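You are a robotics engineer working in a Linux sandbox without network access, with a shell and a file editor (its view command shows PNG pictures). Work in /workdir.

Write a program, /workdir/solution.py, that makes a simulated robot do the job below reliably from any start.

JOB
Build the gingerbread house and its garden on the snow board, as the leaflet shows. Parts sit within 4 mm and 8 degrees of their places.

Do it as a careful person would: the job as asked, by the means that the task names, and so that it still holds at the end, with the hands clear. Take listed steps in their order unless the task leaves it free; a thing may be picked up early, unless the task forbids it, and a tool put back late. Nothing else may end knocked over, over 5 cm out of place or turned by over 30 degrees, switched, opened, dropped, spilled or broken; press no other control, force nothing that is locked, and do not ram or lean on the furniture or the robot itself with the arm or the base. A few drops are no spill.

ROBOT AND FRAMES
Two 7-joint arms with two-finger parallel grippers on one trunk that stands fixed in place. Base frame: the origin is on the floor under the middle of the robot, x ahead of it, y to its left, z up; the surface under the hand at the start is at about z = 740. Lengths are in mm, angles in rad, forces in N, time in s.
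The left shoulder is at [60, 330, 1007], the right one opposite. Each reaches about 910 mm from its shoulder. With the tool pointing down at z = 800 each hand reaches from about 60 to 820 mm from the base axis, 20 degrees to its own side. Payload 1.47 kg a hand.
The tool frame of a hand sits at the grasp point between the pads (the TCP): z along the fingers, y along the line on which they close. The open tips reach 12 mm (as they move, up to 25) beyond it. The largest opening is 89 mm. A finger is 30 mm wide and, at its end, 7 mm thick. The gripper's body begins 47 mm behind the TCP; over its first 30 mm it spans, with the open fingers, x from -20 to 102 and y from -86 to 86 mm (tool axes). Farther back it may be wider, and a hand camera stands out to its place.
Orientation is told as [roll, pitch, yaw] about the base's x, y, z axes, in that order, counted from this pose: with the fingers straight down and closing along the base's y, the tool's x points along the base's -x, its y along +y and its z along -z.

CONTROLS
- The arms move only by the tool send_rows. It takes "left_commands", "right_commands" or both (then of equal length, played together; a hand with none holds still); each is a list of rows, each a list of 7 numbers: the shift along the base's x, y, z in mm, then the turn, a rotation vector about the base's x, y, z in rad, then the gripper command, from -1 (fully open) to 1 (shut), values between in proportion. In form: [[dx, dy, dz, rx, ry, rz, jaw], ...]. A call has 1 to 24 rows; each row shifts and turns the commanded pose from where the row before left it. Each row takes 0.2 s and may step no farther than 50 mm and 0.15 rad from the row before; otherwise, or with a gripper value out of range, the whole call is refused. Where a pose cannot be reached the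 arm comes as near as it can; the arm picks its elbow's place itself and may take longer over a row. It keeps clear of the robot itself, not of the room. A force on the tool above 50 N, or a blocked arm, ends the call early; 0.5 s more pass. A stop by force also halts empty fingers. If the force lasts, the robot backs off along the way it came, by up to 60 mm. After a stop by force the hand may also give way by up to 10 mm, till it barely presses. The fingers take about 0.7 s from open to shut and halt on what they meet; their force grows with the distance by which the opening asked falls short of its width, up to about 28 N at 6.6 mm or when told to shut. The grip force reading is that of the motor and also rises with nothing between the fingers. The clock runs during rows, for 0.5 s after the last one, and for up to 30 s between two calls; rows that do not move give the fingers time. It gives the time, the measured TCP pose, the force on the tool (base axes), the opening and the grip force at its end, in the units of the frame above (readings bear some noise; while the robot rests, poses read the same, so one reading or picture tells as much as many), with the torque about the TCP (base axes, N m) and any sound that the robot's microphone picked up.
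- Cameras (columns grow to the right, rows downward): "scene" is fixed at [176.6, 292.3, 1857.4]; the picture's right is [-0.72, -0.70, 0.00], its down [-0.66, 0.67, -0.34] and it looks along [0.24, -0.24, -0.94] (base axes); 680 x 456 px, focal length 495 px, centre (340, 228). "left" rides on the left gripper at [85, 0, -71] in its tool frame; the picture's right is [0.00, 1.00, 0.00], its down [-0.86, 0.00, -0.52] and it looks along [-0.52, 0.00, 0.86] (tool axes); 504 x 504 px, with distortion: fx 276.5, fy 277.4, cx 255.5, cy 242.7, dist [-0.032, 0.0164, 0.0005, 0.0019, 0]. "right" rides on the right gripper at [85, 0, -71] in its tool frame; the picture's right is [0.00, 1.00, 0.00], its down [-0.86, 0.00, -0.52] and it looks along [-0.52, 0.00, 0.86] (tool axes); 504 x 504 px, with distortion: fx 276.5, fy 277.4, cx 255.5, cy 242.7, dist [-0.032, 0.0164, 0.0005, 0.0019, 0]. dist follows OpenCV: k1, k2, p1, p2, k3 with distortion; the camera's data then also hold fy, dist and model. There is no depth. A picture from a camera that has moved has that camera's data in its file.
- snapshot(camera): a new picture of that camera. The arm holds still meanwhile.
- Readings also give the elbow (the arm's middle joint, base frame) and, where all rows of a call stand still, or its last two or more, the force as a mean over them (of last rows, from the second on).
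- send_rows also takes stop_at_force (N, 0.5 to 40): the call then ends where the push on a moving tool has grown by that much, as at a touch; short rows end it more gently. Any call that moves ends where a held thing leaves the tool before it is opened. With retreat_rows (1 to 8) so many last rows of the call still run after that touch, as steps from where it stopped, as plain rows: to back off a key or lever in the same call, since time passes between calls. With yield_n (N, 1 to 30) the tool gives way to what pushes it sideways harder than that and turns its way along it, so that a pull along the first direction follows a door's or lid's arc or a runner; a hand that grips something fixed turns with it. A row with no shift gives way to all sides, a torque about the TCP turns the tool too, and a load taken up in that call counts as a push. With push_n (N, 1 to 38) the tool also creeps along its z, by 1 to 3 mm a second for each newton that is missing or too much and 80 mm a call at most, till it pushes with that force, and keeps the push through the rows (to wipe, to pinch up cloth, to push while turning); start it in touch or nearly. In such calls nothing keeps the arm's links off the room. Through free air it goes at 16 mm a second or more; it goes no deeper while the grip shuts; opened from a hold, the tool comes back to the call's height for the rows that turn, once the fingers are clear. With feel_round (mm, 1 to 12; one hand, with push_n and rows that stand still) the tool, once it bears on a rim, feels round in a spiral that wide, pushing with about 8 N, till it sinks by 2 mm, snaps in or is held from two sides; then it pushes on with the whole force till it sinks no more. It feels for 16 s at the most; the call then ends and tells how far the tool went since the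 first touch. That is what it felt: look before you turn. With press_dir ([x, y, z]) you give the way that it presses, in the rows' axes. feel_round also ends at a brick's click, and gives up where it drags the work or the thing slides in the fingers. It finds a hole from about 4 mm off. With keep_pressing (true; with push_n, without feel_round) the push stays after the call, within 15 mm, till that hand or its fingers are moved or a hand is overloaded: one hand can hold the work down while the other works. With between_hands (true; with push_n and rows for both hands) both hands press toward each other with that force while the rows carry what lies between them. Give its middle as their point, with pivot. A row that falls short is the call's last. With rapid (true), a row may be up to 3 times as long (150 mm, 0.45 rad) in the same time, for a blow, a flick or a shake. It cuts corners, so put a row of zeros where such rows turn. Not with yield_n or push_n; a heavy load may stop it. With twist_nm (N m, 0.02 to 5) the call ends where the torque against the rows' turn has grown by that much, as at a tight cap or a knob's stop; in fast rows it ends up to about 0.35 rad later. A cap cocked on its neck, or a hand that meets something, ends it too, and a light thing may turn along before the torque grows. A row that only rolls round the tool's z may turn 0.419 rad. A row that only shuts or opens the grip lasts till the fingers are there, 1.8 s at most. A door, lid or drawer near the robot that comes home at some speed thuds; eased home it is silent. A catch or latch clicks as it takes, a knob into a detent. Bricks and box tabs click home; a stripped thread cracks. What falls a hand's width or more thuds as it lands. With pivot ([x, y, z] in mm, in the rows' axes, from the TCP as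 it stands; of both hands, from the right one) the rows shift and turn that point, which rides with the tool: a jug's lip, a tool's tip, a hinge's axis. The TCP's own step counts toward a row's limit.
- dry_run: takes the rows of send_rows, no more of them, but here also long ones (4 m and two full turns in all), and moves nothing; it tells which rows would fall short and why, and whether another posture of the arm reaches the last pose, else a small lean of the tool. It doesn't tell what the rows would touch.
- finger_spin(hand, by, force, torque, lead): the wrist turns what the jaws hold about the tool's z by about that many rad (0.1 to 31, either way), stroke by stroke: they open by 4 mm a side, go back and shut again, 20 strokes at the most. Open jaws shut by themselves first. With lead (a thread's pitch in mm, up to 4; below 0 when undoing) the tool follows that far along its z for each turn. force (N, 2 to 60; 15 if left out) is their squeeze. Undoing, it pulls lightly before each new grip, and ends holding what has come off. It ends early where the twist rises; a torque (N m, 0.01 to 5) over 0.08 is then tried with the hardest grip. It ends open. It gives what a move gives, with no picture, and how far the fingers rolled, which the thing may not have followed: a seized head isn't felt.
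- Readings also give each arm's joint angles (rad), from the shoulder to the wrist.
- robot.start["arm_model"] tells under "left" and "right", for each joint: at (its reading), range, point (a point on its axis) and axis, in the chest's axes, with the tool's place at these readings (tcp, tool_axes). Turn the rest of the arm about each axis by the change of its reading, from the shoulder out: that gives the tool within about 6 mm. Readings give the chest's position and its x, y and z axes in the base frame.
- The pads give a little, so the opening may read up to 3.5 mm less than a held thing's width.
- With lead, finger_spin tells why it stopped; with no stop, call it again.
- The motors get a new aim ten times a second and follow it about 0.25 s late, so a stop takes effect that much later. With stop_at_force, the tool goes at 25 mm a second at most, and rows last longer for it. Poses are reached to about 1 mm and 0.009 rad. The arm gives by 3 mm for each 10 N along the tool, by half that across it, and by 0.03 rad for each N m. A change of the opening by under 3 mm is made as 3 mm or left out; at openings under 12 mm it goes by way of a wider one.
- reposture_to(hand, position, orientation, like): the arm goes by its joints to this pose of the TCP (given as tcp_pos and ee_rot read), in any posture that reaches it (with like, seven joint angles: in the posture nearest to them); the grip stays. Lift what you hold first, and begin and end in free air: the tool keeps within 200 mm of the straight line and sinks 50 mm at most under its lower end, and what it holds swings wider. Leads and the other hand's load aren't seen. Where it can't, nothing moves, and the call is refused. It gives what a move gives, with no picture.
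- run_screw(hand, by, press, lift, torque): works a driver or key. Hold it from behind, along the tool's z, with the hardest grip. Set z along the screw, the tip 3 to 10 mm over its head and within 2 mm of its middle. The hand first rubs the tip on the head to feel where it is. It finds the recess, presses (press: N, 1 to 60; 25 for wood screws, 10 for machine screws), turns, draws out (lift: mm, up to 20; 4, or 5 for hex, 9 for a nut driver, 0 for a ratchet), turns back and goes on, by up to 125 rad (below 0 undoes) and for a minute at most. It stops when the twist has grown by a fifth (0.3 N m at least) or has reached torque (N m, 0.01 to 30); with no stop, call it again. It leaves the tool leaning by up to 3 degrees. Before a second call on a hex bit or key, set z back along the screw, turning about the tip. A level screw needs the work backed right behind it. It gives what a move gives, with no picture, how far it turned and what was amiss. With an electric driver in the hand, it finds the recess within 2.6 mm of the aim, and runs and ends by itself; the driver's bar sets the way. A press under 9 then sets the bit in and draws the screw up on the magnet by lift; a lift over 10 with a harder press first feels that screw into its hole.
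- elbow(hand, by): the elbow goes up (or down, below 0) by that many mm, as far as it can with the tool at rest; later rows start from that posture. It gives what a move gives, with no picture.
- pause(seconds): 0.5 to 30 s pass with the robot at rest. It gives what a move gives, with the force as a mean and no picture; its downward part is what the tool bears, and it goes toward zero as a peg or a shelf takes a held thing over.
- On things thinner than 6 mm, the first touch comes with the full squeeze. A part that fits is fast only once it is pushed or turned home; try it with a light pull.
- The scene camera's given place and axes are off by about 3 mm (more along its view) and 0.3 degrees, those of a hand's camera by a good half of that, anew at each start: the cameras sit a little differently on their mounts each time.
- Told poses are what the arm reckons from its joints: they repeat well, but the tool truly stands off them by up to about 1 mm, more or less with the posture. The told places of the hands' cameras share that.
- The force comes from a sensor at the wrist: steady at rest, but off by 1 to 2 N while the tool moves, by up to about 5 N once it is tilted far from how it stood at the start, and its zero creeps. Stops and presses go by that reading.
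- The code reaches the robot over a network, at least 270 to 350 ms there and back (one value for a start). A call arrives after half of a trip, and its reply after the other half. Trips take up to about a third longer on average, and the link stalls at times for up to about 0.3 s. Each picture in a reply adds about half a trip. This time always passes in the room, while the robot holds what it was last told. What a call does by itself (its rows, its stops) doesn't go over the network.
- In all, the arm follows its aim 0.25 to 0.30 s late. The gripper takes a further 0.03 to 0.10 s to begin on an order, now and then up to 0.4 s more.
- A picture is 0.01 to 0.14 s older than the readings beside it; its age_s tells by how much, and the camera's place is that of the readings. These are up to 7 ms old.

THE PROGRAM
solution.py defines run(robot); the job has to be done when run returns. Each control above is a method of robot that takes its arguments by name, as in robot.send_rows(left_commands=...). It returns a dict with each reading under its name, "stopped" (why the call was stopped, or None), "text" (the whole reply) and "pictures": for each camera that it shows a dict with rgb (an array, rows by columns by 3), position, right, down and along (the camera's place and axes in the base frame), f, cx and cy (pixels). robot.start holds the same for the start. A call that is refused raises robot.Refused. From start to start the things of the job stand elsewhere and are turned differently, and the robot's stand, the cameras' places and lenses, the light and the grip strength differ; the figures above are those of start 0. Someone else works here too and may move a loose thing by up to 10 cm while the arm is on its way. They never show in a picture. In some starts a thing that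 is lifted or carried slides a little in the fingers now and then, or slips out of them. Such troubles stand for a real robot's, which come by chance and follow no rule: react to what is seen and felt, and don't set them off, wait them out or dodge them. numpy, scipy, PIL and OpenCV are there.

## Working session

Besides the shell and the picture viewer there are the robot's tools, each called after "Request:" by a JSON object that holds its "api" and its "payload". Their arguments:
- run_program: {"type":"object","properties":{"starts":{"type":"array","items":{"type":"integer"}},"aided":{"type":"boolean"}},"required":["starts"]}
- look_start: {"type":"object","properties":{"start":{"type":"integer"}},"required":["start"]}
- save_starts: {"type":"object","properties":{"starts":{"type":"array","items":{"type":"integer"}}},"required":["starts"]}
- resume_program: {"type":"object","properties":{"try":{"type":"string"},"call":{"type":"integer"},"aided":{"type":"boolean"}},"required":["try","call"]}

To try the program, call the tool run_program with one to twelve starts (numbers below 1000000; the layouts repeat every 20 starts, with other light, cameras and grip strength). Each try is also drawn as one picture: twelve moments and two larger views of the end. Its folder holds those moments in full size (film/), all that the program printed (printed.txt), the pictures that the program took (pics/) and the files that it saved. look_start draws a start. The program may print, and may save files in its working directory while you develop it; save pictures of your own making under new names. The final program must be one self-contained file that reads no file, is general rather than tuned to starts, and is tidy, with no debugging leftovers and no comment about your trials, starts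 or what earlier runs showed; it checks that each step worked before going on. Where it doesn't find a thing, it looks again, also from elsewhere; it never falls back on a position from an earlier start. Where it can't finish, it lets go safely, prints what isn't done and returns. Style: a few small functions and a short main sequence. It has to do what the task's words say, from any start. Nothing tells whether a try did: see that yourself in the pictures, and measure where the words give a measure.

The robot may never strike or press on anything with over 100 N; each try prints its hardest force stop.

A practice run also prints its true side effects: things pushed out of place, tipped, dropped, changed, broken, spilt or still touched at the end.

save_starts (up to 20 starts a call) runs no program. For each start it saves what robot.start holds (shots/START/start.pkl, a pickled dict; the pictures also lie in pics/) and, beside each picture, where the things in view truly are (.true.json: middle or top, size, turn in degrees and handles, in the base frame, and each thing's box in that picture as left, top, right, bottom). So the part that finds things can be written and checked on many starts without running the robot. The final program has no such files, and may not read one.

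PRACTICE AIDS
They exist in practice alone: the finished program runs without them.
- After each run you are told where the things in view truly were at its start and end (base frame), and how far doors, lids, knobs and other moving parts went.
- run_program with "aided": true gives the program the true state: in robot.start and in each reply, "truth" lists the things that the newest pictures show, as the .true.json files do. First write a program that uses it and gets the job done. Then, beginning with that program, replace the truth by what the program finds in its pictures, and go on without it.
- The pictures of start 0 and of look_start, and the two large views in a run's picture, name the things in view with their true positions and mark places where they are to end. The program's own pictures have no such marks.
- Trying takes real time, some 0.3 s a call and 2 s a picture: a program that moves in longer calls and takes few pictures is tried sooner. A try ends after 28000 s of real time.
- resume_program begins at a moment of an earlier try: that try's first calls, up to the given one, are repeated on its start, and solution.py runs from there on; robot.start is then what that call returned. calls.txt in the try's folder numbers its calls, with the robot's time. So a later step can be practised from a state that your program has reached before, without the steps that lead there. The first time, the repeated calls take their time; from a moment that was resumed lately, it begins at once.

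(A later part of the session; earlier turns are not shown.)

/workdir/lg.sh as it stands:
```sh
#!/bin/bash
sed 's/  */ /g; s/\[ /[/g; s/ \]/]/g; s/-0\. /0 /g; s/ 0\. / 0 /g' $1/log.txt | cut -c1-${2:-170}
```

```bash
cd /workdir && cat src/c_arm.py; cat src/a_geometry.py
```

```text
# ---------------------------------------------------------------- the arms

TRAVEL_Z, WRIST = 1040.0, 247.0
JAW_WIDTHS, JAW_COMMANDS = [0, 7.9, 22, 44.8, 66.8, 88.7], [0.975, 0.8, 0.5, 0, -0.5, -1]


class Failure(Exception):
    """A step did not work."""


class OutOfReach(Failure):
    """An arm could not get where it was sent."""


class Arm:
    """One arm with its hand and camera: what it reads, where it can reach, and its moves."""

    def __init__(self, robot, side):
        self.robot, self.side, self.sign = robot, side, 1 if side == "left" else -1
        start, model = robot.start, robot.start["arm_model"][side]
        chest, self.tool = at(*start["chest position"]), at(*model["tcp"])
        chest[:3, :3], self.tool[:3, :3] = np.transpose(start["chest axes"]), np.transpose(model["tool_axes"])
        self.tool = chest @ self.tool
        self.points, self.axes = carry(chest, model["point"]), model["axis"] @ chest[:3, :3].T
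        self.zero, self.limits = np.array(model["at"]), np.transpose(model["range"])
        self.read(start)
        self.jaw, self.gains, self.trust = -1.0, 1.0, 0.0
        self.mount = inv(self.pose) @ told_pose(start["pictures"][side])

    def ask(self, control, **arguments):
        try:
            return getattr(self.robot, control)(**arguments)
        except self.robot.Refused as refusal:
            raise Failure(f"{control} was refused for the {self.side} arm: {refusal}") from refusal

    def read(self, reply):
        self.pose = at(*reply[self.side + "_tcp_pos"], *np.degrees(reply[self.side + "_ee_rot"])) @ DOWN
        self.joints = np.array(reply[self.side + "_joint angles"])
        self.width, self.pinch = reply[self.side + "_gripper_width"], reply[self.side + "_gripper_force"]
        self.reply = reply  # DEV

    @property
    def holds(self):
        return self.pinch > 1.2 and self.width > 3

    def force(self): return np.array(self.reply[self.side + "_contact_force"])  # DEV
    def calibrate(self, picture):
        self.gains = white_balance(picture["rgb"])
        mount, share = camera_mount(View(picture, self.gains, self.pose @ self.mount), self.pose)
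        if share > self.trust:
            self.mount, self.trust = mount, share

    def look(self):
        self.read(self.ask("pause", seconds=0.5))
        picture = self.ask("snapshot", camera=self.side)["pictures"][self.side]
        if self.width > 88:
            self.calibrate(picture)
        view = View(picture, self.gains, self.pose @ self.mount)
        view.hand = hand_solid(self.width), self.pose
        view.pic, view.gains, view.width = STATE["pic"], self.gains, self.width  # DEV
        return view

    def forward(self, joints):
        """The tool's pose at these joint angles, and how it moves with each of them."""
        pose, points, axes = np.eye(4), [], []
        for point, axis, angle in zip(self.points, self.axes, joints - self.zero):
            points.append(carry(pose, point))
            axes.append(pose[:3, :3] @ axis)
            turn = from_vector(np.r_[point, axis * angle])
            turn[:3, 3] -= turn[:3, :3] @ point
            pose = pose @ turn
        pose = pose @ self.tool
        return pose, np.c_[np.cross(axes, pose[:3, 3] - points), axes].T

    def posture(self, tool):
        """Joint angles that reach a pose with the elbow up, and their strain (infinite out of reach)."""
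        x, y = (tool[:3, 3] - self.points[0])[:2]
        joints = np.array([np.arctan2(y, x) * self.axes[0, 2], 0.3, 0, 1.8, 0, 0.9, 0])
        scale, pull = np.array([0.005] * 3 + [1] * 3), np.array([0, 0, 2, 0, 1, 0, 0]) * 1e-3
        joints[6] = between(self.forward(joints)[0], tool)[5] * np.sign(self.forward(joints)[1][5, 6])
        for _ in range(30):
            pose, slopes = self.forward(joints)
            error, slopes = between(pose, tool) * scale, slopes * scale[:, None]
            step = np.linalg.solve(slopes.T @ slopes + np.diag(pull + 2e-3), slopes.T @ error - pull * joints)
            joints += step / max(1, np.abs(step).max() / 0.5)
            if np.abs(step).max() < 0.004:
                break
        joints[6] = (joints[6] + np.pi) % (2 * np.pi) - np.pi
        margins = np.r_[joints - self.limits[0], self.limits[1] - joints, joints[3] - 0.75]
        if np.abs(error).max() > 0.012 or margins.min() < 0:
            return joints, np.inf
        awkward = joints[2] ** 2 + joints[4] ** 2 + joints[0] ** 2 + 5 * np.exp(-abs(joints[5]) / 0.2)
        across = -self.sign * carry(tool, [0, 0, -WRIST])[1]
        return joints, np.exp(-margins / 0.15).sum() + 0.1 * awkward + np.exp((across - 260) / 30)

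    def ceiling(self, pose):
        """How high the tool can go over this place, turned as it is."""
        wrist = carry(pose, [0, 0, -WRIST]) - self.points[0]
        return pose[2, 3] - wrist[2] + np.sqrt(max(0.0, 615 ** 2 - (np.hypot(*wrist[:2]) - 76) ** 2))

    def viewpoint(self, spot, turn):
        """A place and heading from which the camera sees a spot aslant, turned that far from looking outward."""
        shoulder = self.points[0, :2]
        x, y = spot - shoulder
        pose = at(*spot, TRAVEL_Z, yaw=np.degrees(np.arctan2(y, x)) + turn * self.sign) @ at(-110)
        reach = np.hypot(*(pose[:2, 3] - shoulder))
        pose[:2, 3] = shoulder + (pose[:2, 3] - shoulder) * np.clip(reach, 300, 580) / reach
        return pose

    def rows(self, path, step):
        """Rows along a path; they are short where it leads down among the things."""
        rows = []
        for a, b in zip([self.pose, *path], path):
            change = between(a, b)
            length = min(step, 20) if change[2] < -10 and b[2, 3] < 980 else step
            count = int(np.ceil(max(np.linalg.norm(change[:3]) / length, np.linalg.norm(change[3:]) / 0.14, 1)))
            rows += [[*map(float, change / count), self.jaw]] * count
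        return rows

    def send(self, rows, **options):
        """Plays rows; tells why they were stopped, if they were."""
        for first in range(0, len(rows), 24):
            reply = self.ask("send_rows", **{self.side + "_commands": rows[first:first + 24]}, **options)
            self.read(reply)
            if reply["stopped"]:
                return reply["stopped"]
            if "out of reach" in reply["text"]:
                raise OutOfReach(f"the {self.side} arm does not get there")

    def move(self, *path, step=45):
        stopped = self.send(self.rows(path, step) + [[0, 0, 0, 0, 0, 0, self.jaw]] * 2)
        if stopped:
            raise Failure(stopped)
        gap, angle = apart(self.pose, path[-1])
        if gap > 8 or angle > 3:
            raise OutOfReach(f"the {self.side} arm fell short by {gap:.0f} mm and {angle:.0f} degrees")

    def feel(self, goal, step=5, force=2, **options):
        """Moves till the hand touches something; tells whether it did."""
        stopped = self.send(self.rows([goal], step), stop_at_force=force, **options)
        if stopped and "force" not in stopped:
            raise Failure(stopped)
        return bool(stopped)

    def set_width(self, *widths):
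        for width in widths:
            self.jaw = float(np.interp(width, JAW_WIDTHS, JAW_COMMANDS))
            self.send([[0, 0, 0, 0, 0, 0, self.jaw]])

    def grip(self, width, force):
        """Closes on a thing of this width, no further than that force needs; tells whether it holds it."""
        for more in (0.8, 1.5, 2.2, 3.0, 3.8):
            self.set_width(width + 4, width - more - force / 4.2)
            log(f"   grip {more} width {self.width} force {self.pinch}")  # DEV
            if self.pinch > 0.7 * force:
                break
        return self.pinch > 0.4 * force and -5 < self.width - width < 4

    def route(self, goal, joints):
        """A way up, across and down to a pose, along which the hand turns as the joints allow."""
        path, count = [], int(2 + min(16, np.abs(joints - self.joints).max() / 0.25))
        for s in np.linspace(0, 1, count):
            pose = self.forward(self.joints + s * (joints - self.joints))[0] if 0 < s < 1 else (goal if s else self.pose).copy()
            pose[:3, 3] = self.pose[:3, 3] + s * (goal - self.pose)[:3, 3]
            path.append(lifted(pose, max(0.0, min(TRAVEL_Z, self.ceiling(pose)) - pose[2, 3])))
        return [*path, goal]

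    def travel(self, goal):
        """Goes to a pose over the things on the table, in another posture if need be."""
        if np.hypot(*(goal - self.pose)[:2, 3]) < 30 and apart(self.pose, goal)[1] < 20:
            return self.move(goal)
        joints = self.posture(goal)[0]
        path = self.route(goal, joints)
        legs = [[*map(float, between(a, b)), self.jaw] for a, b in zip([self.pose, *path], path)]
        with suppress(OutOfReach):
            if "fall short" not in self.ask("dry_run", **{self.side + "_commands": legs})["text"]:
                return self.move(*path)
            self.move(path[0])
        log("   reposture:", self.joints, joints)  # DEV
        angles = Rotation.from_matrix((goal @ DOWN)[:3, :3]).as_euler("xyz")
        self.read(self.ask("reposture_to", hand=self.side, position=path[-2][:3, 3].tolist(),
                           orientation=angles.tolist(), like=joints.tolist()))
        self.move(goal)

    def park(self):
        homes = [at(300, 520 * self.sign, 1100, yaw=yaw * self.sign) @ DOWN for yaw in range(70, 370, 30)]
        if apart(self.pose, homes[0])[0] > 20:
            self.travel(min(homes, key=lambda home: abs(self.posture(home)[0][6] - self.joints[6])))
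"""Builds the gingerbread house and its garden on the snow board, in the leaflet's order.

Poses are 4x4 matrices in the base frame (mm).  Every thing has a small solid model.  It is
first found by its colours and then measured by fitting its outline to a hand camera's picture.
"""
from collections import Counter
from contextlib import suppress
from itertools import cycle, product

import cv2
import numpy as np
from scipy.ndimage import binary_fill_holes
from scipy.spatial.transform import Rotation

# ---------------------------------------------------------------- poses

inv = np.linalg.inv
DOWN = np.diag([-1.0, 1.0, -1.0, 1.0])


def at(x=0.0, y=0.0, z=0.0, roll=0.0, pitch=0.0, yaw=0.0):
    """A pose from a place and three angles in degrees."""
    pose = np.eye(4)
    pose[:3, :3] = Rotation.from_euler("xyz", [roll, pitch, yaw], degrees=True).as_matrix()
    pose[:3, 3] = x, y, z
    return pose


def place_of(pose):
    return np.r_[pose[:3, 3], Rotation.from_matrix(pose[:3, :3]).as_euler("xyz", degrees=True)]


def from_vector(v):
    """A pose from a shift and a rotation vector."""
    pose = np.eye(4)
    pose[:3, :3], pose[:3, 3] = cv2.Rodrigues(np.array(v[3:], float))[0], v[:3]
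    return pose


def between(a, b):
    """The shift and the rotation vector, in base axes, that lead from pose a to pose b."""
    turn = Rotation.from_matrix(b[:3, :3] @ a[:3, :3].T).as_rotvec()
    return np.r_[b[:3, 3] - a[:3, 3], turn]


def apart(a, b):
    """How far two poses differ, in mm and in degrees."""
    v = between(a, b)
    return np.linalg.norm(v[:3]), np.degrees(np.linalg.norm(v[3:]))


def carry(pose, points):
    return np.asarray(points, float) @ pose[:3, :3].T + pose[:3, 3]


def lifted(pose, height):
    return at(z=height) @ pose


def withdrawn(tool, distance):
    """A hand drawn back as steeply as it can without a finger meeting what lies between them."""
    way = np.array([0, 0, 1]) - tool[2, 1] * tool[:3, 1]
    return at(*distance * way / np.linalg.norm(way)) @ tool


def heading(pose):
    return np.degrees(np.arctan2(pose[1, 0], pose[0, 0]))


def level(pose, z):
    """The same place and heading, standing upright at height z."""
    return at(*pose[:2, 3], z, yaw=heading(pose))


# ---------------------------------------------------------------- solid models

class Solid:
    """A union of prisms of one colour: its faces, points all over it, and points along its edges.

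    Each edge point has its tangent, and the normal of the prism's cap that it bounds, if any.
    """

    def __init__(self, colour, *prisms, spacing=2.0):
        self.colour, self.faces, edges = colour, [], []
        for rings, low, high, frame in prisms:
            caps = [[carry(frame, np.c_[r, np.full(len(r), h)]) for r in rings] for h in (low, high)]
            self.faces += caps if high > low else caps[:1]
            for a, b in zip(*caps):
                a2, b2, up = np.roll(a, -1, 0), np.roll(b, -1, 0), np.tile(frame[:3, 2], (len(a), 1))
                edges += zip(b, b2, up)
                if high > low:
                    edges += [*zip(a2, a, -up), *zip(a, b, 0 * up)]
                    self.faces += [[np.array(quad)] for quad in zip(a, a2, b2, b)]
        points = []
        for a, b, cap in edges:
            length = np.linalg.norm(b - a)
            count = max(1, int(length / spacing))
            points += [(a + (b - a) * (i + 0.5) / count, (b - a) / length, cap) for i in range(count)]
        self.points, self.tangents, self.caps = self.edges = np.swapaxes(points, 0, 1)
        self.middle = (self.points.min(0) + self.points.max(0)) / 2
        shrink = np.random.default_rng(0).uniform(0, 0.9, (len(points), 1)) ** 0.3
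        self.inside = self.middle + (self.points - self.middle) * shrink


def rectangle(width, depth, x=0.0, y=0.0):
    return np.array([[-1, -1], [1, -1], [1, 1], [-1, 1]]) * [width / 2, depth / 2] + [x, y]


def circle(radius, x=0.0, y=0.0, sides=16):
    angles = np.arange(sides) * 2 * np.pi / sides
    return np.c_[np.cos(angles), np.sin(angles)] * radius + [x, y]


def slab(rings, low, high, frame=at()):
    return rings, low, high, frame


def box(x0, y0, z0, x1, y1, z1):
    return slab([rectangle(x1 - x0, y1 - y0, (x0 + x1) / 2, (y0 + y1) / 2)], z0, z1)


def plate(colour, half):
    """A standing biscuit from the right half of its outline: x along it, y through it, z up."""
    half = np.array(half, float)
    other = half[::-1][half[::-1, 0] > 0] * [-1, 1]
    return Solid(colour, slab([np.r_[half, other]], -3, 3, at(roll=90)))


def ball(colour, radius=11.0):
    heights = np.sin(np.radians(np.arange(7.5, 90, 15))) * radius
    return Solid(colour, *(slab([circle(np.sqrt(radius ** 2 - h ** 2))], -h, h) for h in heights), spacing=4)


TABLE_Z, BOARD_Z, RACK_Z = 740.0, 760.0, 758.0

GABLE = plate("ginger", [(58, 0), (60, 2), (60, 74.5), (49.3, 85), (47, 82), (47, 41), (39, 41), (39, 82),
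                         (36.5, 85), (36.5, 98), (31, 103.5), (35, 109), (35.5, 115), (30, 120.5),
                         (25, 120), (19.5, 115), (0, 134.5)])
WALL = plate("ginger", [(38.7, 0), (41.2, 2.5), (41.2, 30), (48.8, 30), (48.8, 2.5), (51.3, 0), (62, 0), (62, 60)])
DOOR = plate("chocolate", [(14, 0), (16, 2), (16, 44), (14.8, 50.1), (11.3, 55.3), (6.1, 58.8), (0, 60)])
LOWER_TREE = plate("green", [(21.8, 0), (21.8, 13), (28.8, 13), (18, 32), (22.5, 32), (12, 55), (6.3, 55),
                             (3.8, 52.5), (3.8, 33.5)])
UPPER_TREE = plate("green", [(3.8, 21), (3.8, 3), (6.3, 0), (28.8, 0), (18.5, 19), (22.5, 19), (12.5, 39.5),
                             (15.5, 39.5), (0, 68)])
FENCE = plate("wood", [(30, 0), (32, 2), (32, 36), (24, 44), (16, 36), (8, 44), (0, 36)])
ROOF = Solid("ginger", slab([rectangle(140, 100), *(rectangle(11, 17.5, x, 13.5) for x in (-45, 45))], 0, 6))
KNOB = Solid("pink", slab([circle(9, 0, 4.5)], 6, 22))
CANE = Solid("striped", slab([circle(6)], -65, 65, at(pitch=90)))
CANE_REST = Solid("wood", box(-50, -14, -18, 50, 14, -6), spacing=4)
STICK = Solid("white", slab([circle(2.5)], -43, -12), slab([circle(1.7)], -44, -43))
HOLE = Solid("black", slab([circle(3.3)], 0, 0))
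CUTS = [circle(3.3, -27, -80, 8), circle(3.3, 27, -80, 8),
        *(rectangle(length, 7.6, x, y) for length, x, y in [(121.2, 0, -22), (121.2, 0, 68), (33.2, 0, -35), (45.2, -113, -22),
                                                            (45.2, 113, -22), (65.2, -85, -82), (65.2, 85, -82)])]
OPENINGS = Solid("black", slab(CUTS, 0, 0))
BOARD = Solid("snow", slab([rectangle(296, 200, 0, -2), *CUTS], 0, 0))
BOARD_SIDES = Solid("not gold", box(-148, -102, -12.5, 148, 98, 0))
GARDEN_RACK = Solid("wood", box(-100, -80, -18, 100, 80, 0), spacing=4)
WALL_RACK = Solid("baked", box(-75, -76, -18, 75, 76, 0), spacing=4)
LEAFLET = Solid("white", slab([rectangle(420, 297, 0, 148.5)], 0, 0, at(roll=62)), spacing=4)
DRAWINGS = carry(at(roll=62), [(x + dx, y + dy, 0) for x, y in [(-145, 45), (-20, 55), (126, 55), (-145, 135), (-45, 135),
                                                                (55, 135), (155, 135), (53, 228), (160, 228)]
                               for dx, dy in circle(12, sides=6)])
PAD = np.array([(15.7, -22), (15.7, 11), (14.4, 12.3), (-14.4, 12.3), (-15.7, 11), (-15.7, -22)])
OPEN_PADS = Solid("black", *(slab([PAD], y, y + 6.8, at(roll=90)) for y in (-52, 45.2)), spacing=1)


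def fingertip(width):
    """How far the fingers reach beyond the tool point at this opening."""
    return np.sqrt(55 ** 2 - (width / 2 - 8.9) ** 2) - 29.7


def hand_boxes(width):
    """The hand in tool axes as boxes (low corner, high corner): pads, links, body, camera and wrist."""
    y, z = width / 2, fingertip(width)
    finger = np.array([(-15.7, y, z - 35, 15.7, y + 7, z), (-9, y, z - 45, 9, y + 12.5, z - 7),
                       (-15, y, -50, 15, y + 22, z - 40), (-13, y, -75, 13, y + 49, z - 60)])
    mirrored = finger[:, [0, 4, 2, 3, 1, 5]] * [1, -1, 1, 1, -1, 1]
    body = [(-24, -50, -60, 24, 50, -46), (-37, -50, -150, 37, 50, -58), (-60, -20, -115, -37, 20, -80),
            (72, -24, -97, 110, 24, -62), (-55, -55, -300, 55, 55, -150)]
    return np.array([row for pair in zip(finger, mirrored) for row in pair] + body)


CORNERS = [(x, y, z) for x in (0, 3) for y in (1, 4) for z in (2, 5)]


def hand_solid(width, first=0):
    return Solid("black", *(box(*corners) for corners in hand_boxes(width)[first:-2]), spacing=500)
```

```bash
cd /workdir && cat src/b_vision.py
```

```text
# ---------------------------------------------------------------- pictures

HUES = {"blue": (-0.14, 0.09), "neutral": (0.02, -0.01), "ginger": (0.44, -0.42), "wood": (0.19, -0.44),
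        "green": (-0.45, -0.65), "red": (0.87, -0.09), "yellow": (0.07, -0.88), "pink": (0.28, 0.07)}


def ramp(value, low, high):
    return np.clip((value - low) / (high - low), 0, 1)


def colour_maps(rgb):
    """For each material, how much each pixel looks like it (0 to 1)."""
    smooth = cv2.GaussianBlur(rgb, (0, 0), 0.7) + 6
    red, blue = (np.log(smooth[..., i] / smooth[..., 1]) for i in (0, 2))
    gaps = np.array([np.hypot(red - r, blue - b) for r, b in HUES.values()])
    odds = np.exp((gaps.min(0) - gaps) / 0.035)
    value, pale = smooth.max(2), smooth.min(2)
    maps = dict(zip(HUES, odds / odds.sum(0) * ramp(value, 25, 45)))
    maps["white"] = maps["neutral"] * ramp(value, 85, 125)
    maps["black"] = ramp(value, 85, 50) * ramp(np.abs(red - blue), 0.35, 0.2)
    maps["snow"] = maps["white"] * ramp(pale / cv2.dilate(pale, np.ones((11, 11))), 0.65, 0.87)
    maps["not gold"] = 1 - maps["yellow"]
    maps["striped"] = maps["white"] + maps["red"] + maps["pink"]
    maps["chocolate"] = ramp(red, 0.12, 0.22) * ramp(value, 135, 105) * ramp(red + blue, -0.15, 0.0)
    maps["surely chocolate"] = maps["chocolate"] * ramp(blue / np.maximum(red, 0.1), -0.9, -0.6)
    maps["baked"] = maps["ginger"] + maps["wood"]
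    maps["rosy"] = maps["red"] + maps["pink"]
    maps["printed"] = maps["baked"] + maps["rosy"]
    return {name: m.astype(np.float32) for name, m in maps.items()}


def edge_map(rgb):
    """For each pixel a vector as long as an edge there is clear, at twice the angle of its normal."""
    light = np.log(cv2.GaussianBlur(rgb, (0, 0), 0.7) + 12)
    squares = (cv2.Sobel(light, -1, 1, 0) + 1j * cv2.Sobel(light, -1, 0, 1)) ** 2
    strength = np.abs(squares).sum(2)
    edges = squares.sum(2) / (np.maximum(strength, 0.7 * cv2.dilate(strength, np.ones((3, 3)))) + 0.5)
    return cv2.GaussianBlur(np.dstack([edges.real, edges.imag]).astype(np.float32), (0, 0), 0.8)


def sample(image, uv):
    """The image's values at pixel places; 0 outside of it."""
    flat = np.asarray(uv, np.float32).reshape(len(uv), -1, 2)
    values = cv2.remap(image, flat[..., 0], flat[..., 1], cv2.INTER_LINEAR)
    return values.reshape(np.shape(uv)[:-1] + image.shape[2:])


def widened(mask):
    return cv2.dilate(np.float32(mask), np.ones((7, 7)))


def before_lens(ring, near=10):
    """The part of a polygon, in camera axes, that lies in front of the camera."""
    ahead = ring[:, 2] > near
    if ahead.all():
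        return ring
    steps = np.roll(ring, -1, 0) - ring
    cuts = ring + steps * (near - ring[:, 2:]) / (steps[:, 2:] + 1e-9)
    return np.stack([ring, cuts], 1)[np.c_[ahead, ahead != np.roll(ahead, -1)]]


class View:
    """A picture without distortion, with its camera's pose and its colour maps."""

    def __init__(self, picture, gains, pose):
        f, self.pose = picture["f"], pose
        self.lens = np.array([[f, 0, picture["cx"]], [0, picture.get("fy", f), picture["cy"]], [0, 0, 1]])
        rgb = (picture["rgb"] * gains).astype(np.float32)
        grid = cv2.initUndistortRectifyMap(self.lens, np.array(picture.get("dist", [0.0] * 5), float), None,
                                           self.lens, rgb.shape[1::-1], cv2.CV_32FC1)
        self.rgb = cv2.remap(rgb, *grid, cv2.INTER_CUBIC, borderMode=cv2.BORDER_REPLICATE).clip(0, 255)
        self.maps = colour_maps(self.rgb)

    def project(self, points):
        seen = carry(inv(self.pose), points) @ self.lens.T
        return seen[..., :2] / np.maximum(seen[..., 2:], 1.0)

    def cover(self, bodies, scale=1):
        """A mask of the pixels that the (solid, pose) pairs fill."""
        mask = np.zeros(np.array(self.rgb.shape[:2]) * scale, np.uint8)
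        for solid, pose in bodies:
            to_camera = inv(self.pose) @ pose
            for face in solid.faces:
                rings = [before_lens(carry(to_camera, ring)) @ self.lens.T for ring in face]
                corners = [((r[:, :2] / r[:, 2:] + 0.5) * scale - 0.5) * 16 for r in rings if len(r)]
                if corners:
                    cv2.fillPoly(mask, [c.round().astype(np.int32) for c in corners], 1, shift=4)
        return mask.astype(np.float32)

    def hidden_by(self, bodies):
        return widened(self.cover(bodies))


def outline(view, solid, pose, hidden, floor=0.0):
    """A view, a solid's colour, its edge points on the visible outline, and their outward normals in the picture."""
    points = carry(pose, solid.points)
    uv = view.project(points)
    along = view.project(points + 0.5 * solid.tangents @ pose[:3, :3].T) - uv
    length = np.linalg.norm(along, axis=1, keepdims=True) + 1e-9
    normals = along[:, ::-1] * [1, -1] / length
    filled = view.cover([(solid, pose)], 3)
    inward = np.subtract(*(sample(filled, (uv + s * normals) * 3 + 1) for s in (-0.9, 0.9)))
    keep = (uv > 8).all(1) & (uv < np.array(view.rgb.shape[1::-1]) - 9).all(1) & (points[:, 2] > floor)
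    keep &= (np.abs(inward) > 0.8) & (length[:, 0] > 0.05) & (sample(hidden, uv) == 0)
    return view, solid.colour, points[keep], (normals * np.sign(inward)[:, None])[keep]


def edge_offsets(view, colour, uv, normals, reach):
    """How far along each normal the colour ends, and whether it clearly does.  Close by, any edge will do."""
    steps = np.arange(-reach - 3, reach + 3.1, 0.5)
    line = uv[:, None] + normals[:, None] * steps[:, None]
    kernel = np.array([[1, 1, 1, 1, 1, 0, 0, 0, -1, -1, -1, -1, -1]], np.float32) / 5
    drop = cv2.filter2D(sample(view.maps[colour], line), -1, kernel)[:, 6:-6]
    if reach <= 3:
        change = cv2.filter2D(np.log(sample(view.rgb, line) + 8), -1, kernel)[:, 6:-6]
        drop = np.maximum(drop, 0.8 * np.tanh(2.5 * np.linalg.norm(change, axis=2)))
    best = np.argmax(drop - 0.25 * np.abs(steps[6:-6]) / max(reach, 6), axis=1)
    offsets, span = steps[6:-6][best], np.arange(-2.5, 2.6, 0.5)
    clear = drop[np.arange(len(uv)), best] > 0.4
    for _ in range(2):
        rgb = sample(view.rgb, uv[:, None] + normals[:, None] * (offsets[:, None] + span)[..., None])
        contrast = rgb[:, 0] - rgb[:, -1]
        share = ((rgb - rgb[:, -1:]) * contrast[:, None]).sum(2) / ((contrast ** 2).sum(1)[:, None] + 1)
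        offsets = offsets + np.clip((share[:, 1:-1].sum(1) + 0.5) * 0.5 - 2.5, -1, 1)
    return offsets, clear & (np.linalg.norm(contrast, axis=1) > 10)


def fit(outlines, frame, slack, reach=10, squash=0.0):
    """The rigid motion that brings outlines onto their pictures' edges, and the share of them that it confirms.

    slack holds how far they may be off along (mm) and about (degrees) the axes of frame,
    and squash by what part they may have given along its y.
    """
    outlines = [o for o in outlines if len(o[2])]
    slack = np.r_[slack[:3], np.radians(slack[3:]), squash, 0.3] + 1e-9
    state = np.zeros(8)  # the shift, the turn, the squash, and how much blur widens the outline

    def pixels(view, points, state):
        return view.project(carry(frame @ from_vector(state[:6]) @ np.diag([1, 1 + state[6], 1, 1]) @ inv(frame), points))

    for span in (reach, reach, max(3, reach // 2), 3, 2):
        rows, offsets = [np.zeros((0, 8))], [[]]
        for view, colour, points, normals in outlines:
            uv = pixels(view, points, state)
            found, clear = edge_offsets(view, colour, uv, normals, span)
            slopes = [((pixels(view, points, state + d) - uv) * normals).sum(1) / 1e-4 for d in np.eye(7, 8) * 1e-4]
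            rows.append(np.c_[np.transpose(slopes), np.ones(len(uv))][clear])
            offsets.append(found[clear] - state[7])
        rows, offsets, step = np.vstack(rows) * slack, np.concatenate(offsets), np.zeros(8)
        for width in np.geomspace(span, max(0.35, span / 8), 8):
            weights = 0.15 / width ** 2 / (1 + ((offsets - rows @ step) / width) ** 2) ** 2
            step = np.linalg.solve(rows.T * weights @ rows + np.eye(8), rows.T * weights @ offsets - state / slack)
        state += step * slack
    fit.state, fit.total, fit.outlines = state, sum(len(o[2]) for o in outlines), [(c, pixels(v, p, state), n) for v, c, p, n in outlines]  # DEV
    confirmed = (np.abs(offsets - rows @ step) < 1).sum()
    return frame @ from_vector(state[:6]) @ inv(frame), confirmed / max(sum(len(o[2]) for o in outlines), 30)


def foot_shift(view, solid, pose, foot, shifts, hidden):
    """Which of the shifts puts a solid's lowest edges where the snow begins, and how clearly they show there.

    A white stick is told from the snow by its shade, a plate from its own shadow by its colour.
    """
    top, channels = (1, [-2, 0, 2.5]) if solid.colour not in ("white", "black") else (15, [0, 0, 1])
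    *_, points, normals = outline(view, solid, pose, view.hidden_by([view.hand]))
    heights = carry(inv(foot), points)[:, 2:]
    points, normals, heights = (values[heights[:, 0] < top] for values in (points, normals, heights))
    sides = (np.abs(normals[:, 0]) > 0.8) & (top > 1)
    if sides.all():
        return np.zeros(3), 0.0
    uv = view.project(points + shifts[:, None] * (1 - heights / 44))
    light = np.log(cv2.GaussianBlur(view.rgb, (0, 0), 0.6) + 8) @ np.float32(channels)
    rise = np.tanh(2 * (sample(light, uv + 1.2 * normals) - sample(light, uv - 1.2 * normals))) * (1 - sample(hidden, uv))
    clarity = rise[:, ~sides].mean(1).clip(0) * (np.abs(rise[:, sides]).sum(1) + 0.01) / (sides.sum() + 0.01)
    spread = (shifts ** 2).sum(1)
    index = np.argmax(clarity / (1 + spread / spread.max()))
    foot_shift.uv = uv[index]  # DEV
    return shifts[index], np.sqrt(clarity[index])


def white_balance(rgb):
    """The gains that make the palest pixels grey."""
    pale = rgb.min(2)
    white = rgb[pale >= np.percentile(pale, 92)].mean(0)
    return white.mean() / white


def told_pose(picture):
    axes = np.array([picture["right"], picture["down"], picture["along"]]).T
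    return from_vector(np.r_[picture["position"], Rotation.from_matrix(axes).as_rotvec()])


def camera_mount(view, tool):
    """The camera's pose in tool axes, from where its picture shows the open pads, and the share of them that shows."""
    hidden = view.hidden_by([(hand_solid(89, first=2), tool)])
    motion, share = fit([outline(view, OPEN_PADS, tool, hidden)], view.pose, [2, 2, 3, 0, 0, 0.2], reach=14)
    return inv(motion @ tool) @ view.pose, share


def placed(places, points):
    """A thing's points at many places, each given as x, y, z, roll, pitch and yaw."""
    turns = Rotation.from_euler("xyz", places[:, 3:], degrees=True).as_matrix()
    return points @ turns.transpose(0, 2, 1) + places[:, None, :3]


def cells(points):
    """Where points lie on the 2 mm grid of a relief."""
    return (points[..., :2] + [0, 700]) / 2


def relief(things):
    """How high things stand over the table; a room with walls all round counts as solid."""
    heights = np.zeros((700, 550), np.float32)
    faces = [carry(t.pose, face[0]) for t in things for s in t.solids for face in s.faces]
    for face in sorted(faces, key=lambda face: face[:, 2].mean()):
        cv2.fillPoly(heights, [cells(face).round().astype(np.int32)], face[:, 2].mean() - TABLE_Z)
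    return np.where(binary_fill_holes(heights > 60) & (heights < 60), np.float32(70), heights)


def unblocked(heights, points, eye):
    """Whether points can be seen from an eye, over a relief."""
    rays = points[:, None] + (eye - points[:, None]) * np.linspace(0.04, 0.3, 20)[:, None]
    return (rays[..., 2] > TABLE_Z + sample(heights, cells(rays))).all(1)


def table_in(views):
    """Which cells of a relief lie between places where the views show the blue table."""
    y, x = np.mgrid[-700:700:2, 0:1100:2]
    blue = np.max([sample(view.maps["blue"], view.project(np.dstack([x, y, 0 * x + TABLE_Z]))) for view in views], 0)
    seen = np.argwhere(cv2.erode(blue, np.ones((11, 11))) > 0.5)[:, ::-1]
    return cv2.fillConvexPoly(np.zeros(x.shape, np.uint8), cv2.convexHull(np.int32(seen)), 1) > 0 if len(seen) else False


class Search:
    """Seeks a thing by its colours and edges, among places at which its plan can be.

    marks holds points of the plan by colour, and maps, for each view, where those colours and the edges are.
    The plan's origin is at a fixed height, or else the body's edges rest on a relief, tilted as sway allows.
    """

    def __init__(self, views, maps, marks, height, body, relief, sway):
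        self.views, self.maps, self.marks, self.random = views, maps, marks, np.random.default_rng(0)
        self.height, self.body, self.relief, self.sway = height, body, relief, np.array(sway)

    def likeness(self, places):
        """How well each view shows the marks at each place."""
        points = {colour: placed(places, marks) for colour, marks in self.marks.items()}
        return np.array([np.prod([sample(maps[c], view.project(p)).mean(1) + 0.02 for c, p in points.items()], 0)
                         for view, maps in zip(self.views, self.maps)]) ** (1 / len(points))

    def sharpness(self, places):
        """How well each view shows, at each place, those edges of a tumbled plate that face it."""
        if not self.sway.all():
            return np.ones((1, 1))
        points, tangents, caps = self.body
        starts, ends, scores = placed(places, points), placed(places, points + tangents), []
        turns = Rotation.from_euler("xyz", places[:, 3:], degrees=True).inv()
        for view, maps in zip(self.views, self.maps):
            uv, eyes = view.project(starts), turns.apply(view.pose[:3, 3] - places[:, :3])
            facing = np.maximum(eyes @ caps.T, eyes @ np.cross(tangents, caps).T) >= 0
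            along = ((view.project(ends) - uv) @ [1, 1j]) ** 2 * facing
            scores.append(-(sample(maps["edges"], uv) @ [1, -1j] * along).real.sum(1) / np.abs(along).sum(1))
        return (0.4 + 2 * np.array(scores)).clip(0)

    def lowness(self, places):
        """Lets places down onto the relief; tells how low they have come."""
        if self.sway.any():
            points = placed(places, self.body[0])
            places[:, 2] += (TABLE_Z + sample(self.relief, cells(points)) - points[..., 2]).max(1)
        return self.height - places[:, 2]

    def pooled(self, places, scores):
        """One score for each place, mostly from the views that show it; it counts less if few do."""
        shown = [unblocked(self.relief, places[:, :3], view.pose[:3, 3]) &
                 (np.abs(view.project(places[:, :3]) - view.lens[:2, 2]).max(1) < 235) for view in self.views]
        weights = np.where(shown, 1, 0.1)
        return 0.3 * (scores * weights).max(0) + 0.7 * (scores * weights).sum(0) / weights.sum(0).clip(0.6 * len(shown))

    def merit(self, places):
        return self.pooled(places, self.likeness(places) * self.sharpness(places))

    def resting_merit(self, places):
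        return np.exp(self.lowness(places) / 500) * self.merit(places)

    def guesses(self, view, chance, points, count=9000):
        """Places that put one of the points on a pixel of its colour; a third of them stand on edge."""
        rows, columns = np.nonzero(chance >= min(0.45, chance.max()))
        weights = chance[rows, columns].astype(float) ** 4 + 1e-9
        pixels = self.random.choice(np.c_[columns, rows, np.ones(len(rows))], count, p=weights / weights.sum())
        rays = pixels @ inv(view.lens).T @ view.pose[:3, :3].T
        places, upset = np.zeros((count, 6)), self.random.random((count, 1)) ** 2
        angles = self.random.uniform(-1, 1, (count, 3)) * np.c_[upset * [1, 1], np.ones(count)]
        angles[::3, :2] = np.c_[self.random.choice([-1, 1], count), self.random.uniform(-1.5, 1.5, count).round()][::3]
        places[:, 2], places[:, 3:] = self.height, angles * [*(90 * self.sway), 180]
        points = self.random.choice(points, (count, 1))
        for _ in range(3):
            marks = placed(places, points)[:, 0]
            spots = view.pose[:3, 3] + rays * ((marks[:, 2] - view.pose[2, 3]) / np.minimum(rays[:, 2], -0.01))[:, None]
            places[:, :2] += (spots - marks)[:, :2]
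            self.lowness(places)
        return places

    def climb(self, places, merit, steps, scales):
        """Improves places by ever smaller random steps; gives them with the best first."""
        for scale in scales:
            trials = places[:, None] + self.random.normal(0, scale, (len(places), 10, 6)) * steps * (np.arange(10) > 0)[:, None]
            trials[..., 4] = trials[..., 4].clip(-90, 90)
            scores = merit(trials.reshape(-1, 6)).reshape(-1, 10)
            places = trials[np.arange(len(places)), scores.argmax(1)]
        return places[np.argsort(-scores.max(1))]

    def distinct(self, places, count, gap):
        """The first few places that differ by a gap from those before them."""
        points, chosen = placed(places, self.body[0, ::10]), [0]
        for index in range(len(places)):
            if len(chosen) < count and np.linalg.norm(points[chosen] - points[index], axis=2).mean(1).min() > gap:
                chosen.append(index)
        return places[chosen]

    def run(self, near, radius, hints):
        """A few different likely places within a radius or near hints, and how doubtful they are for not having settled."""
        places = [self.guesses(view, maps[colour], points) for view, maps in zip(self.views, self.maps)
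                  for colour, points in self.marks.items() if colour != "blue"]
        places = np.vstack([[*near, self.height, 0, 0, 0], *(p[np.hypot(*(p[:, :2] - near).T) < radius][:3000] for p in places)])
        size, merit = np.ptp(self.marks["blue"], axis=0).max() / 7, self.merit if self.sway.all() else self.resting_merit
        steps = np.array([size, size, size * self.sway.any() / 2, *(15 * self.sway), 17])
        places = self.climb(places[np.argsort(-self.resting_merit(places))[:500]], self.resting_merit, steps, [1, 0.8, 0.6, 0.5, 0.4])
        turned = [place_of(at(*place) @ at(yaw=yaw)) * [1, 1, 1, *self.sway, 1]
                  for place in self.distinct(places, 10, size) for yaw in range(45, 360, 45)]
        places = self.climb(np.vstack([self.distinct(places, 120, size / 2), turned, *hints]), merit, steps, np.geomspace(0.7, 0.15, 12))
        places = self.climb(self.distinct(places, 30, size / 3), merit, steps, np.geomspace(0.3, 0.03, 16))
        likely = self.distinct(places, 5, size)
        if not self.sway.any():
            return [(place, 1.0) for place in likely]
        scales = np.geomspace(1, 0.03, 16)
        settled = self.climb(likely, self.lowness, [0, 0, 0, *(8 * self.sway), 0], scales)
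        settled[:, 3:5] *= np.abs(settled[:, 3:5]) > 3
        return [*((place, 1.0) for place in self.climb(settled, self.resting_merit, [size, size, 0, 0, 0, 10], scales)),
                *((place, 1.2) for place in likely)]
```

```bash
cd /workdir && ls runs | tail -15; cat st.sh; ./st.sh 029 239 0 60 170 | tail -45
```

```text
028_start229
028_start230
028_start231
029_start232
029_start233
029_start234
029_start235
029_start236
029_start237
029_start238
029_start239
029_start240
029_start241
029_start242
029_start243
# st.sh RUN START from-time [lines] [width]
./lg.sh runs/$1_start$2 ${5:-140} | awk -F'[][ ]+' -v t=$3 '$2>=t' | grep -E "FAIL|found|NO GRIP|shove |plan|STOP|GIVE" | grep -v "FAIL transfer\|FAIL test\|FAIL no grip\|FAIL stopped" | sed 's/send_rows //; s/ goal / →/; s/(left hand)\|(right hand)//' | head -${4:-30}
[404.6 c167 p15] FAIL it does not go in true: [-229.4 19.8 91.9] yaw 0 tilt 0/90
[442.1 c186 p18] found fence None [663.5 -420.5 742.5 90. 0 -93.] 0.97 true: [1.7 0.5 0.4] yaw -0 tilt 90/90
[442.1 c186 p18] plan fence: right cost 3.19 grip 8 →[-85. -82. -12. 0 0. 180.]
[597.2 c252 p24] plan fence: right cost 0.26 grip 0 →[85. -82. -12. 0 0. 0.]
[636.0 c269 p26] STOP test drop in row 1 of 4
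[672.6 c288 p29] found fence None [329.4 -57.5 761.4 90. 0 100.2] 0.78 true: [-0.4 1.6 -0.1] yaw -0 tilt 90/90
[672.6 c288 p29] plan fence: left cost 3.17 grip 8 →[85. -82. -12. 0 0. 180.]
[817.1 c348 p34] FAIL it hangs askew in the fingers true: [193.8 30.1 196.1] yaw 56 tilt 4/90
[853.9 c367 p37] found fence None [614.4 -72.6 742.9 90. 0 -133.4] 0.95 true: [1.4 0.1 -0.7] yaw 0 tilt 90/90
[853.9 c367 p37] plan fence: right cost 2.09 grip 42 →[640. -442. 743. 90. 0 180.]
[930.0 c387 p38] plan fence: right cost 3.70 grip 8 →[85. -82. -12. 0 0. 180.]
[1009.2 c422 p42] plan red lollipop: right cost 2.60 grip 1 →[-27. -80. 32. 0 0. -135.]
[1052.5 c442 p43] STOP test drop in row 3 of 24
[1089.0 c461 p46] found red lollipop None [426.9 -355.2 749.4 0 87.5 0.6] 0.66 true: [-2.3 -1.6 0.7] yaw 89 tilt 87/87
[1089.0 c461 p46] NO GRIP None
[1136.8 c478 p49] found red lollipop None [427.6 -355.8 749.3 0 87.5 0.7] 0.74 true: [-2.4 -1. 0.1] yaw 89 tilt 87/88
[1136.8 c478 p49] NO GRIP None
[1136.8 c478 p49] shove 3.00 right [410.2 -325.8 783.7 180. 0 -60.] [472.7 -434.1 783.7 180. 0 -60.]
[1214.2 c502 p52] found red lollipop None [431.8 -366.6 749.6 0 82.3 -0.4] 0.79 true: [-3.6 -0.5 0.1] yaw 89 tilt 87/82
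[1214.2 c502 p52] NO GRIP None
[1260.0 c519 p55] found red lollipop None [431.5 -366.1 749.6 0 81.2 1.2] 0.88 true: [-4. -0.6 0.5] yaw 88 tilt 87/81
[1260.0 c519 p55] NO GRIP None
[1260.0 c519 p55] shove 2.87 right [389.4 -341.8 769.9 180. 0 -30.] [497.7 -404.3 769.9 180. 0 -30.]
[1328.0 c540 p58] found red lollipop None [430.8 -365.8 749.6 0 82.8 0.9] 0.81 true: [-3.6 -1. 0.] yaw 88 tilt 87/83
[1328.0 c540 p58] NO GRIP None
[1367.7 c555 p61] found red lollipop None [431.1 -365.9 749.6 0 85. 0.4] 0.89 true: [-2.9 -1. -0.4] yaw 89 tilt 87/85
[1367.7 c555 p61] NO GRIP None
[1367.7 c555 p61] shove 2.67 right [388.8 -341.4 770. 180. 0 -30.] [497.1 -403.9 770. 180. 0 -30.]
[1438.3 c578 p64] found red lollipop None [430.7 -365.7 750.2 0 81.7 0.7] 0.78 true: [-3.2 -1.1 0.1] yaw 88 tilt 87/82
[1438.3 c578 p64] NO GRIP None
[1481.0 c595 p67] found red lollipop None [431.1 -365.9 749.6 0 84.3 0.1] 0.88 true: [-3.1 -1. -0.3] yaw 89 tilt 87/84
[1481.0 c595 p67] NO GRIP None
[1481.0 c595 p67] shove 2.74 right [388.7 -341.5 770. 180. 0 -30.] [497. -404. 770. 180. 0 -30.]
[1551.6 c617 p70] found red lollipop None [431.2 -365.7 749.9 0 83.1 0.7] 0.78 true: [-3.1 -1.1 -0.4] yaw 88 tilt 87/83
[1551.6 c617 p70] NO GRIP None
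[1593.6 c633 p73] found red lollipop None [430.9 -366.3 749.6 0 83.3 -0.7] 0.81 true: [-3.4 -0.9 -0.1] yaw 90 tilt 87/83
[1593.6 c633 p73] NO GRIP None
[1593.6 c633 p73] shove 3.02 right [388.4 -341.8 770. 180. 0 -30.] [496.7 -404.3 770. 180. 0 -30.]
[1663.5 c655 p76] found red lollipop None [430.3 -366.1 750.2 0 83.6 0.4] 0.79 true: [-2.6 -0.8 0.4] yaw 89 tilt 87/84
[1663.5 c655 p76] NO GRIP None
[1702.1 c671 p79] found red lollipop None [431. -366.1 750.1 0 83.6 0.2] 0.79 true: [-2.8 -0.9 -0.2] yaw 89 tilt 87/84
[1702.1 c671 p79] NO GRIP None
[1702.1 c671 p79] shove 2.69 right [388.7 -341.6 770.5 180. 0 -30.] [496.9 -404.1 770.5 180. 0 -30.]
[1741.6 c677 p79] GIVE UP red lollipop
[1741.6 c677 p79] GIVE UP yellow lollipop
```

```bash
cd /workdir; cat t44.py; cat mv.py | head -40
```

```text
# offline: what the planner does in the recorded no-grip situations
from dev import *
import re
np.set_printoptions(precision=0, suppress=True)
class R(Fake):
    Refused=ValueError
ims=[]
def draw(sc,part,ways):
    h=sc.obstacles(part); im=cv2.applyColorMap(np.uint8(np.clip(h*2.5,0,255)),cv2.COLORMAP_BONE)
    im=cv2.resize(im,None,fx=2,fy=2,interpolation=cv2.INTER_NEAREST)
    for p in carry(part.pose0,part.points): cv2.circle(im,(int(p[0]),int(p[1]+700)),1,(255,int(np.clip((p[2]-740)*3,0,255)),0),-1)
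    for a,b in ways: cv2.arrowedLine(im,(int(a[0,3]),int(a[1,3]+700)),(int(b[0,3]),int(b[1,3]+700)),(0,255,0),2)
    x,y=carry(part.pose0,part.solids[0].middle)[:2].astype(int); return im[y+550:y+850,x-150:x+150][::-1].copy()
for d in sorted([g for a in sys.argv[2:] for g in glob.glob('runs/'+a)]):
    L=open(d+'/log.txt').read().split('\n'); k=-1; seen=set()
    try: FS=pickle.load(open(d+'/finds.pkl','rb'))
    except: continue
    for i,l in enumerate(L):
        if '   found ' in l: k+=1; last=l
        if ('NO GRIP None' in l) and 'None [' in last:
            F=FS[k]
            if F['index'] in seen: continue
            seen.add(F['index'])
            v=[float(x) for x in re.search(r'None \[(.*?)\]',last)[1].split()]
            b=Builder(R(int(d.split('start')[1]))); sc=b.scene
            for t,(n,p,bs,f,sw) in zip(sc.things,F['things']):
                t.found,t.sway=f,sw
                t.put(p,None if bs is None else sc.things[bs])
            sc.allot_roofs()
            part=sc.things[F['index']]; part.put(at(*v),None); part.found=True; part.sway=part.freedom; part.pose0=part.pose
            sc.table=np.zeros((700,550),bool); sc.table[50:650,125:500]=True
            out=[];ways=[]
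            for n in range(4):
                c=b.plan(part,part.pose,part.grips+part.turning_grips,b.table_seats(part,part.lying))
                if c[1] is not None: out.append(f'grip {c[0]:.1f}'); break
                touches=[Grip(0,0,at(yaw=yaw)) for yaw in (0,90,180,270)]
                o=[(dr+b.cost(arm,part,t,*way,opening=0),dr,way) for dr,way in sc.shoves(part) for arm in b.arms for t in touches]
                c,dr,way=min(o,key=lambda o:o[0],default=[np.inf]*3)
                if c==np.inf: out.append('none'); break
                out.append(f'shove {c:.1f}/{dr:.1f} z{way[0][2,3]:.0f} h{heading(way[0]):.0f} l{apart(way[0],way[-1])[0]:.0f}'); ways.append((way[0],way[-1]))
                if abs((part.pose@inv(part.lying))[2,2])<0.9: break
                part.put(at(*(way[-1]-way[0])[:3,3]-way[0][:3,0]*15)@part.pose,None)
            print(d[5:],part.name,np.array(v),out,flush=True)
            im=draw(sc,part,ways); cv2.putText(im,d[5:]+' '+part.name,(3,15),0,.45,(255,80,80),1); ims.append(im)
tile(ims,3,sys.argv[1])
# python3 mv.py cols size run:pic run:pic ...
from dev import *
cols,size=int(sys.argv[1]),int(sys.argv[2]); ims=[]
for a in sys.argv[3:]:
    d,k=a.split(':'); d=glob.glob(f'runs/{d}*')[0] if '/' not in d else d
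    p=load(pics(d)[int(k)-1]); im=up(p['rgb']) if p['rgb'].shape[0]==504 else p['rgb'][:,112:568].copy()
    im=cv2.resize(im,(size,size),interpolation=cv2.INTER_CUBIC); cv2.putText(im,a,(5,20),0,.6,(255,0,0),2); ims.append(im)
tile(ims,cols)
```

```bash
cd /workdir && export OMP_NUM_THREADS=1 && NOLOG=0 python3 mv.py 3 480 029_start239:74 029_start239:75 029_start239:76 029_start239:44 029_start239:45 029_start239:46
```

```text
(no output)
```

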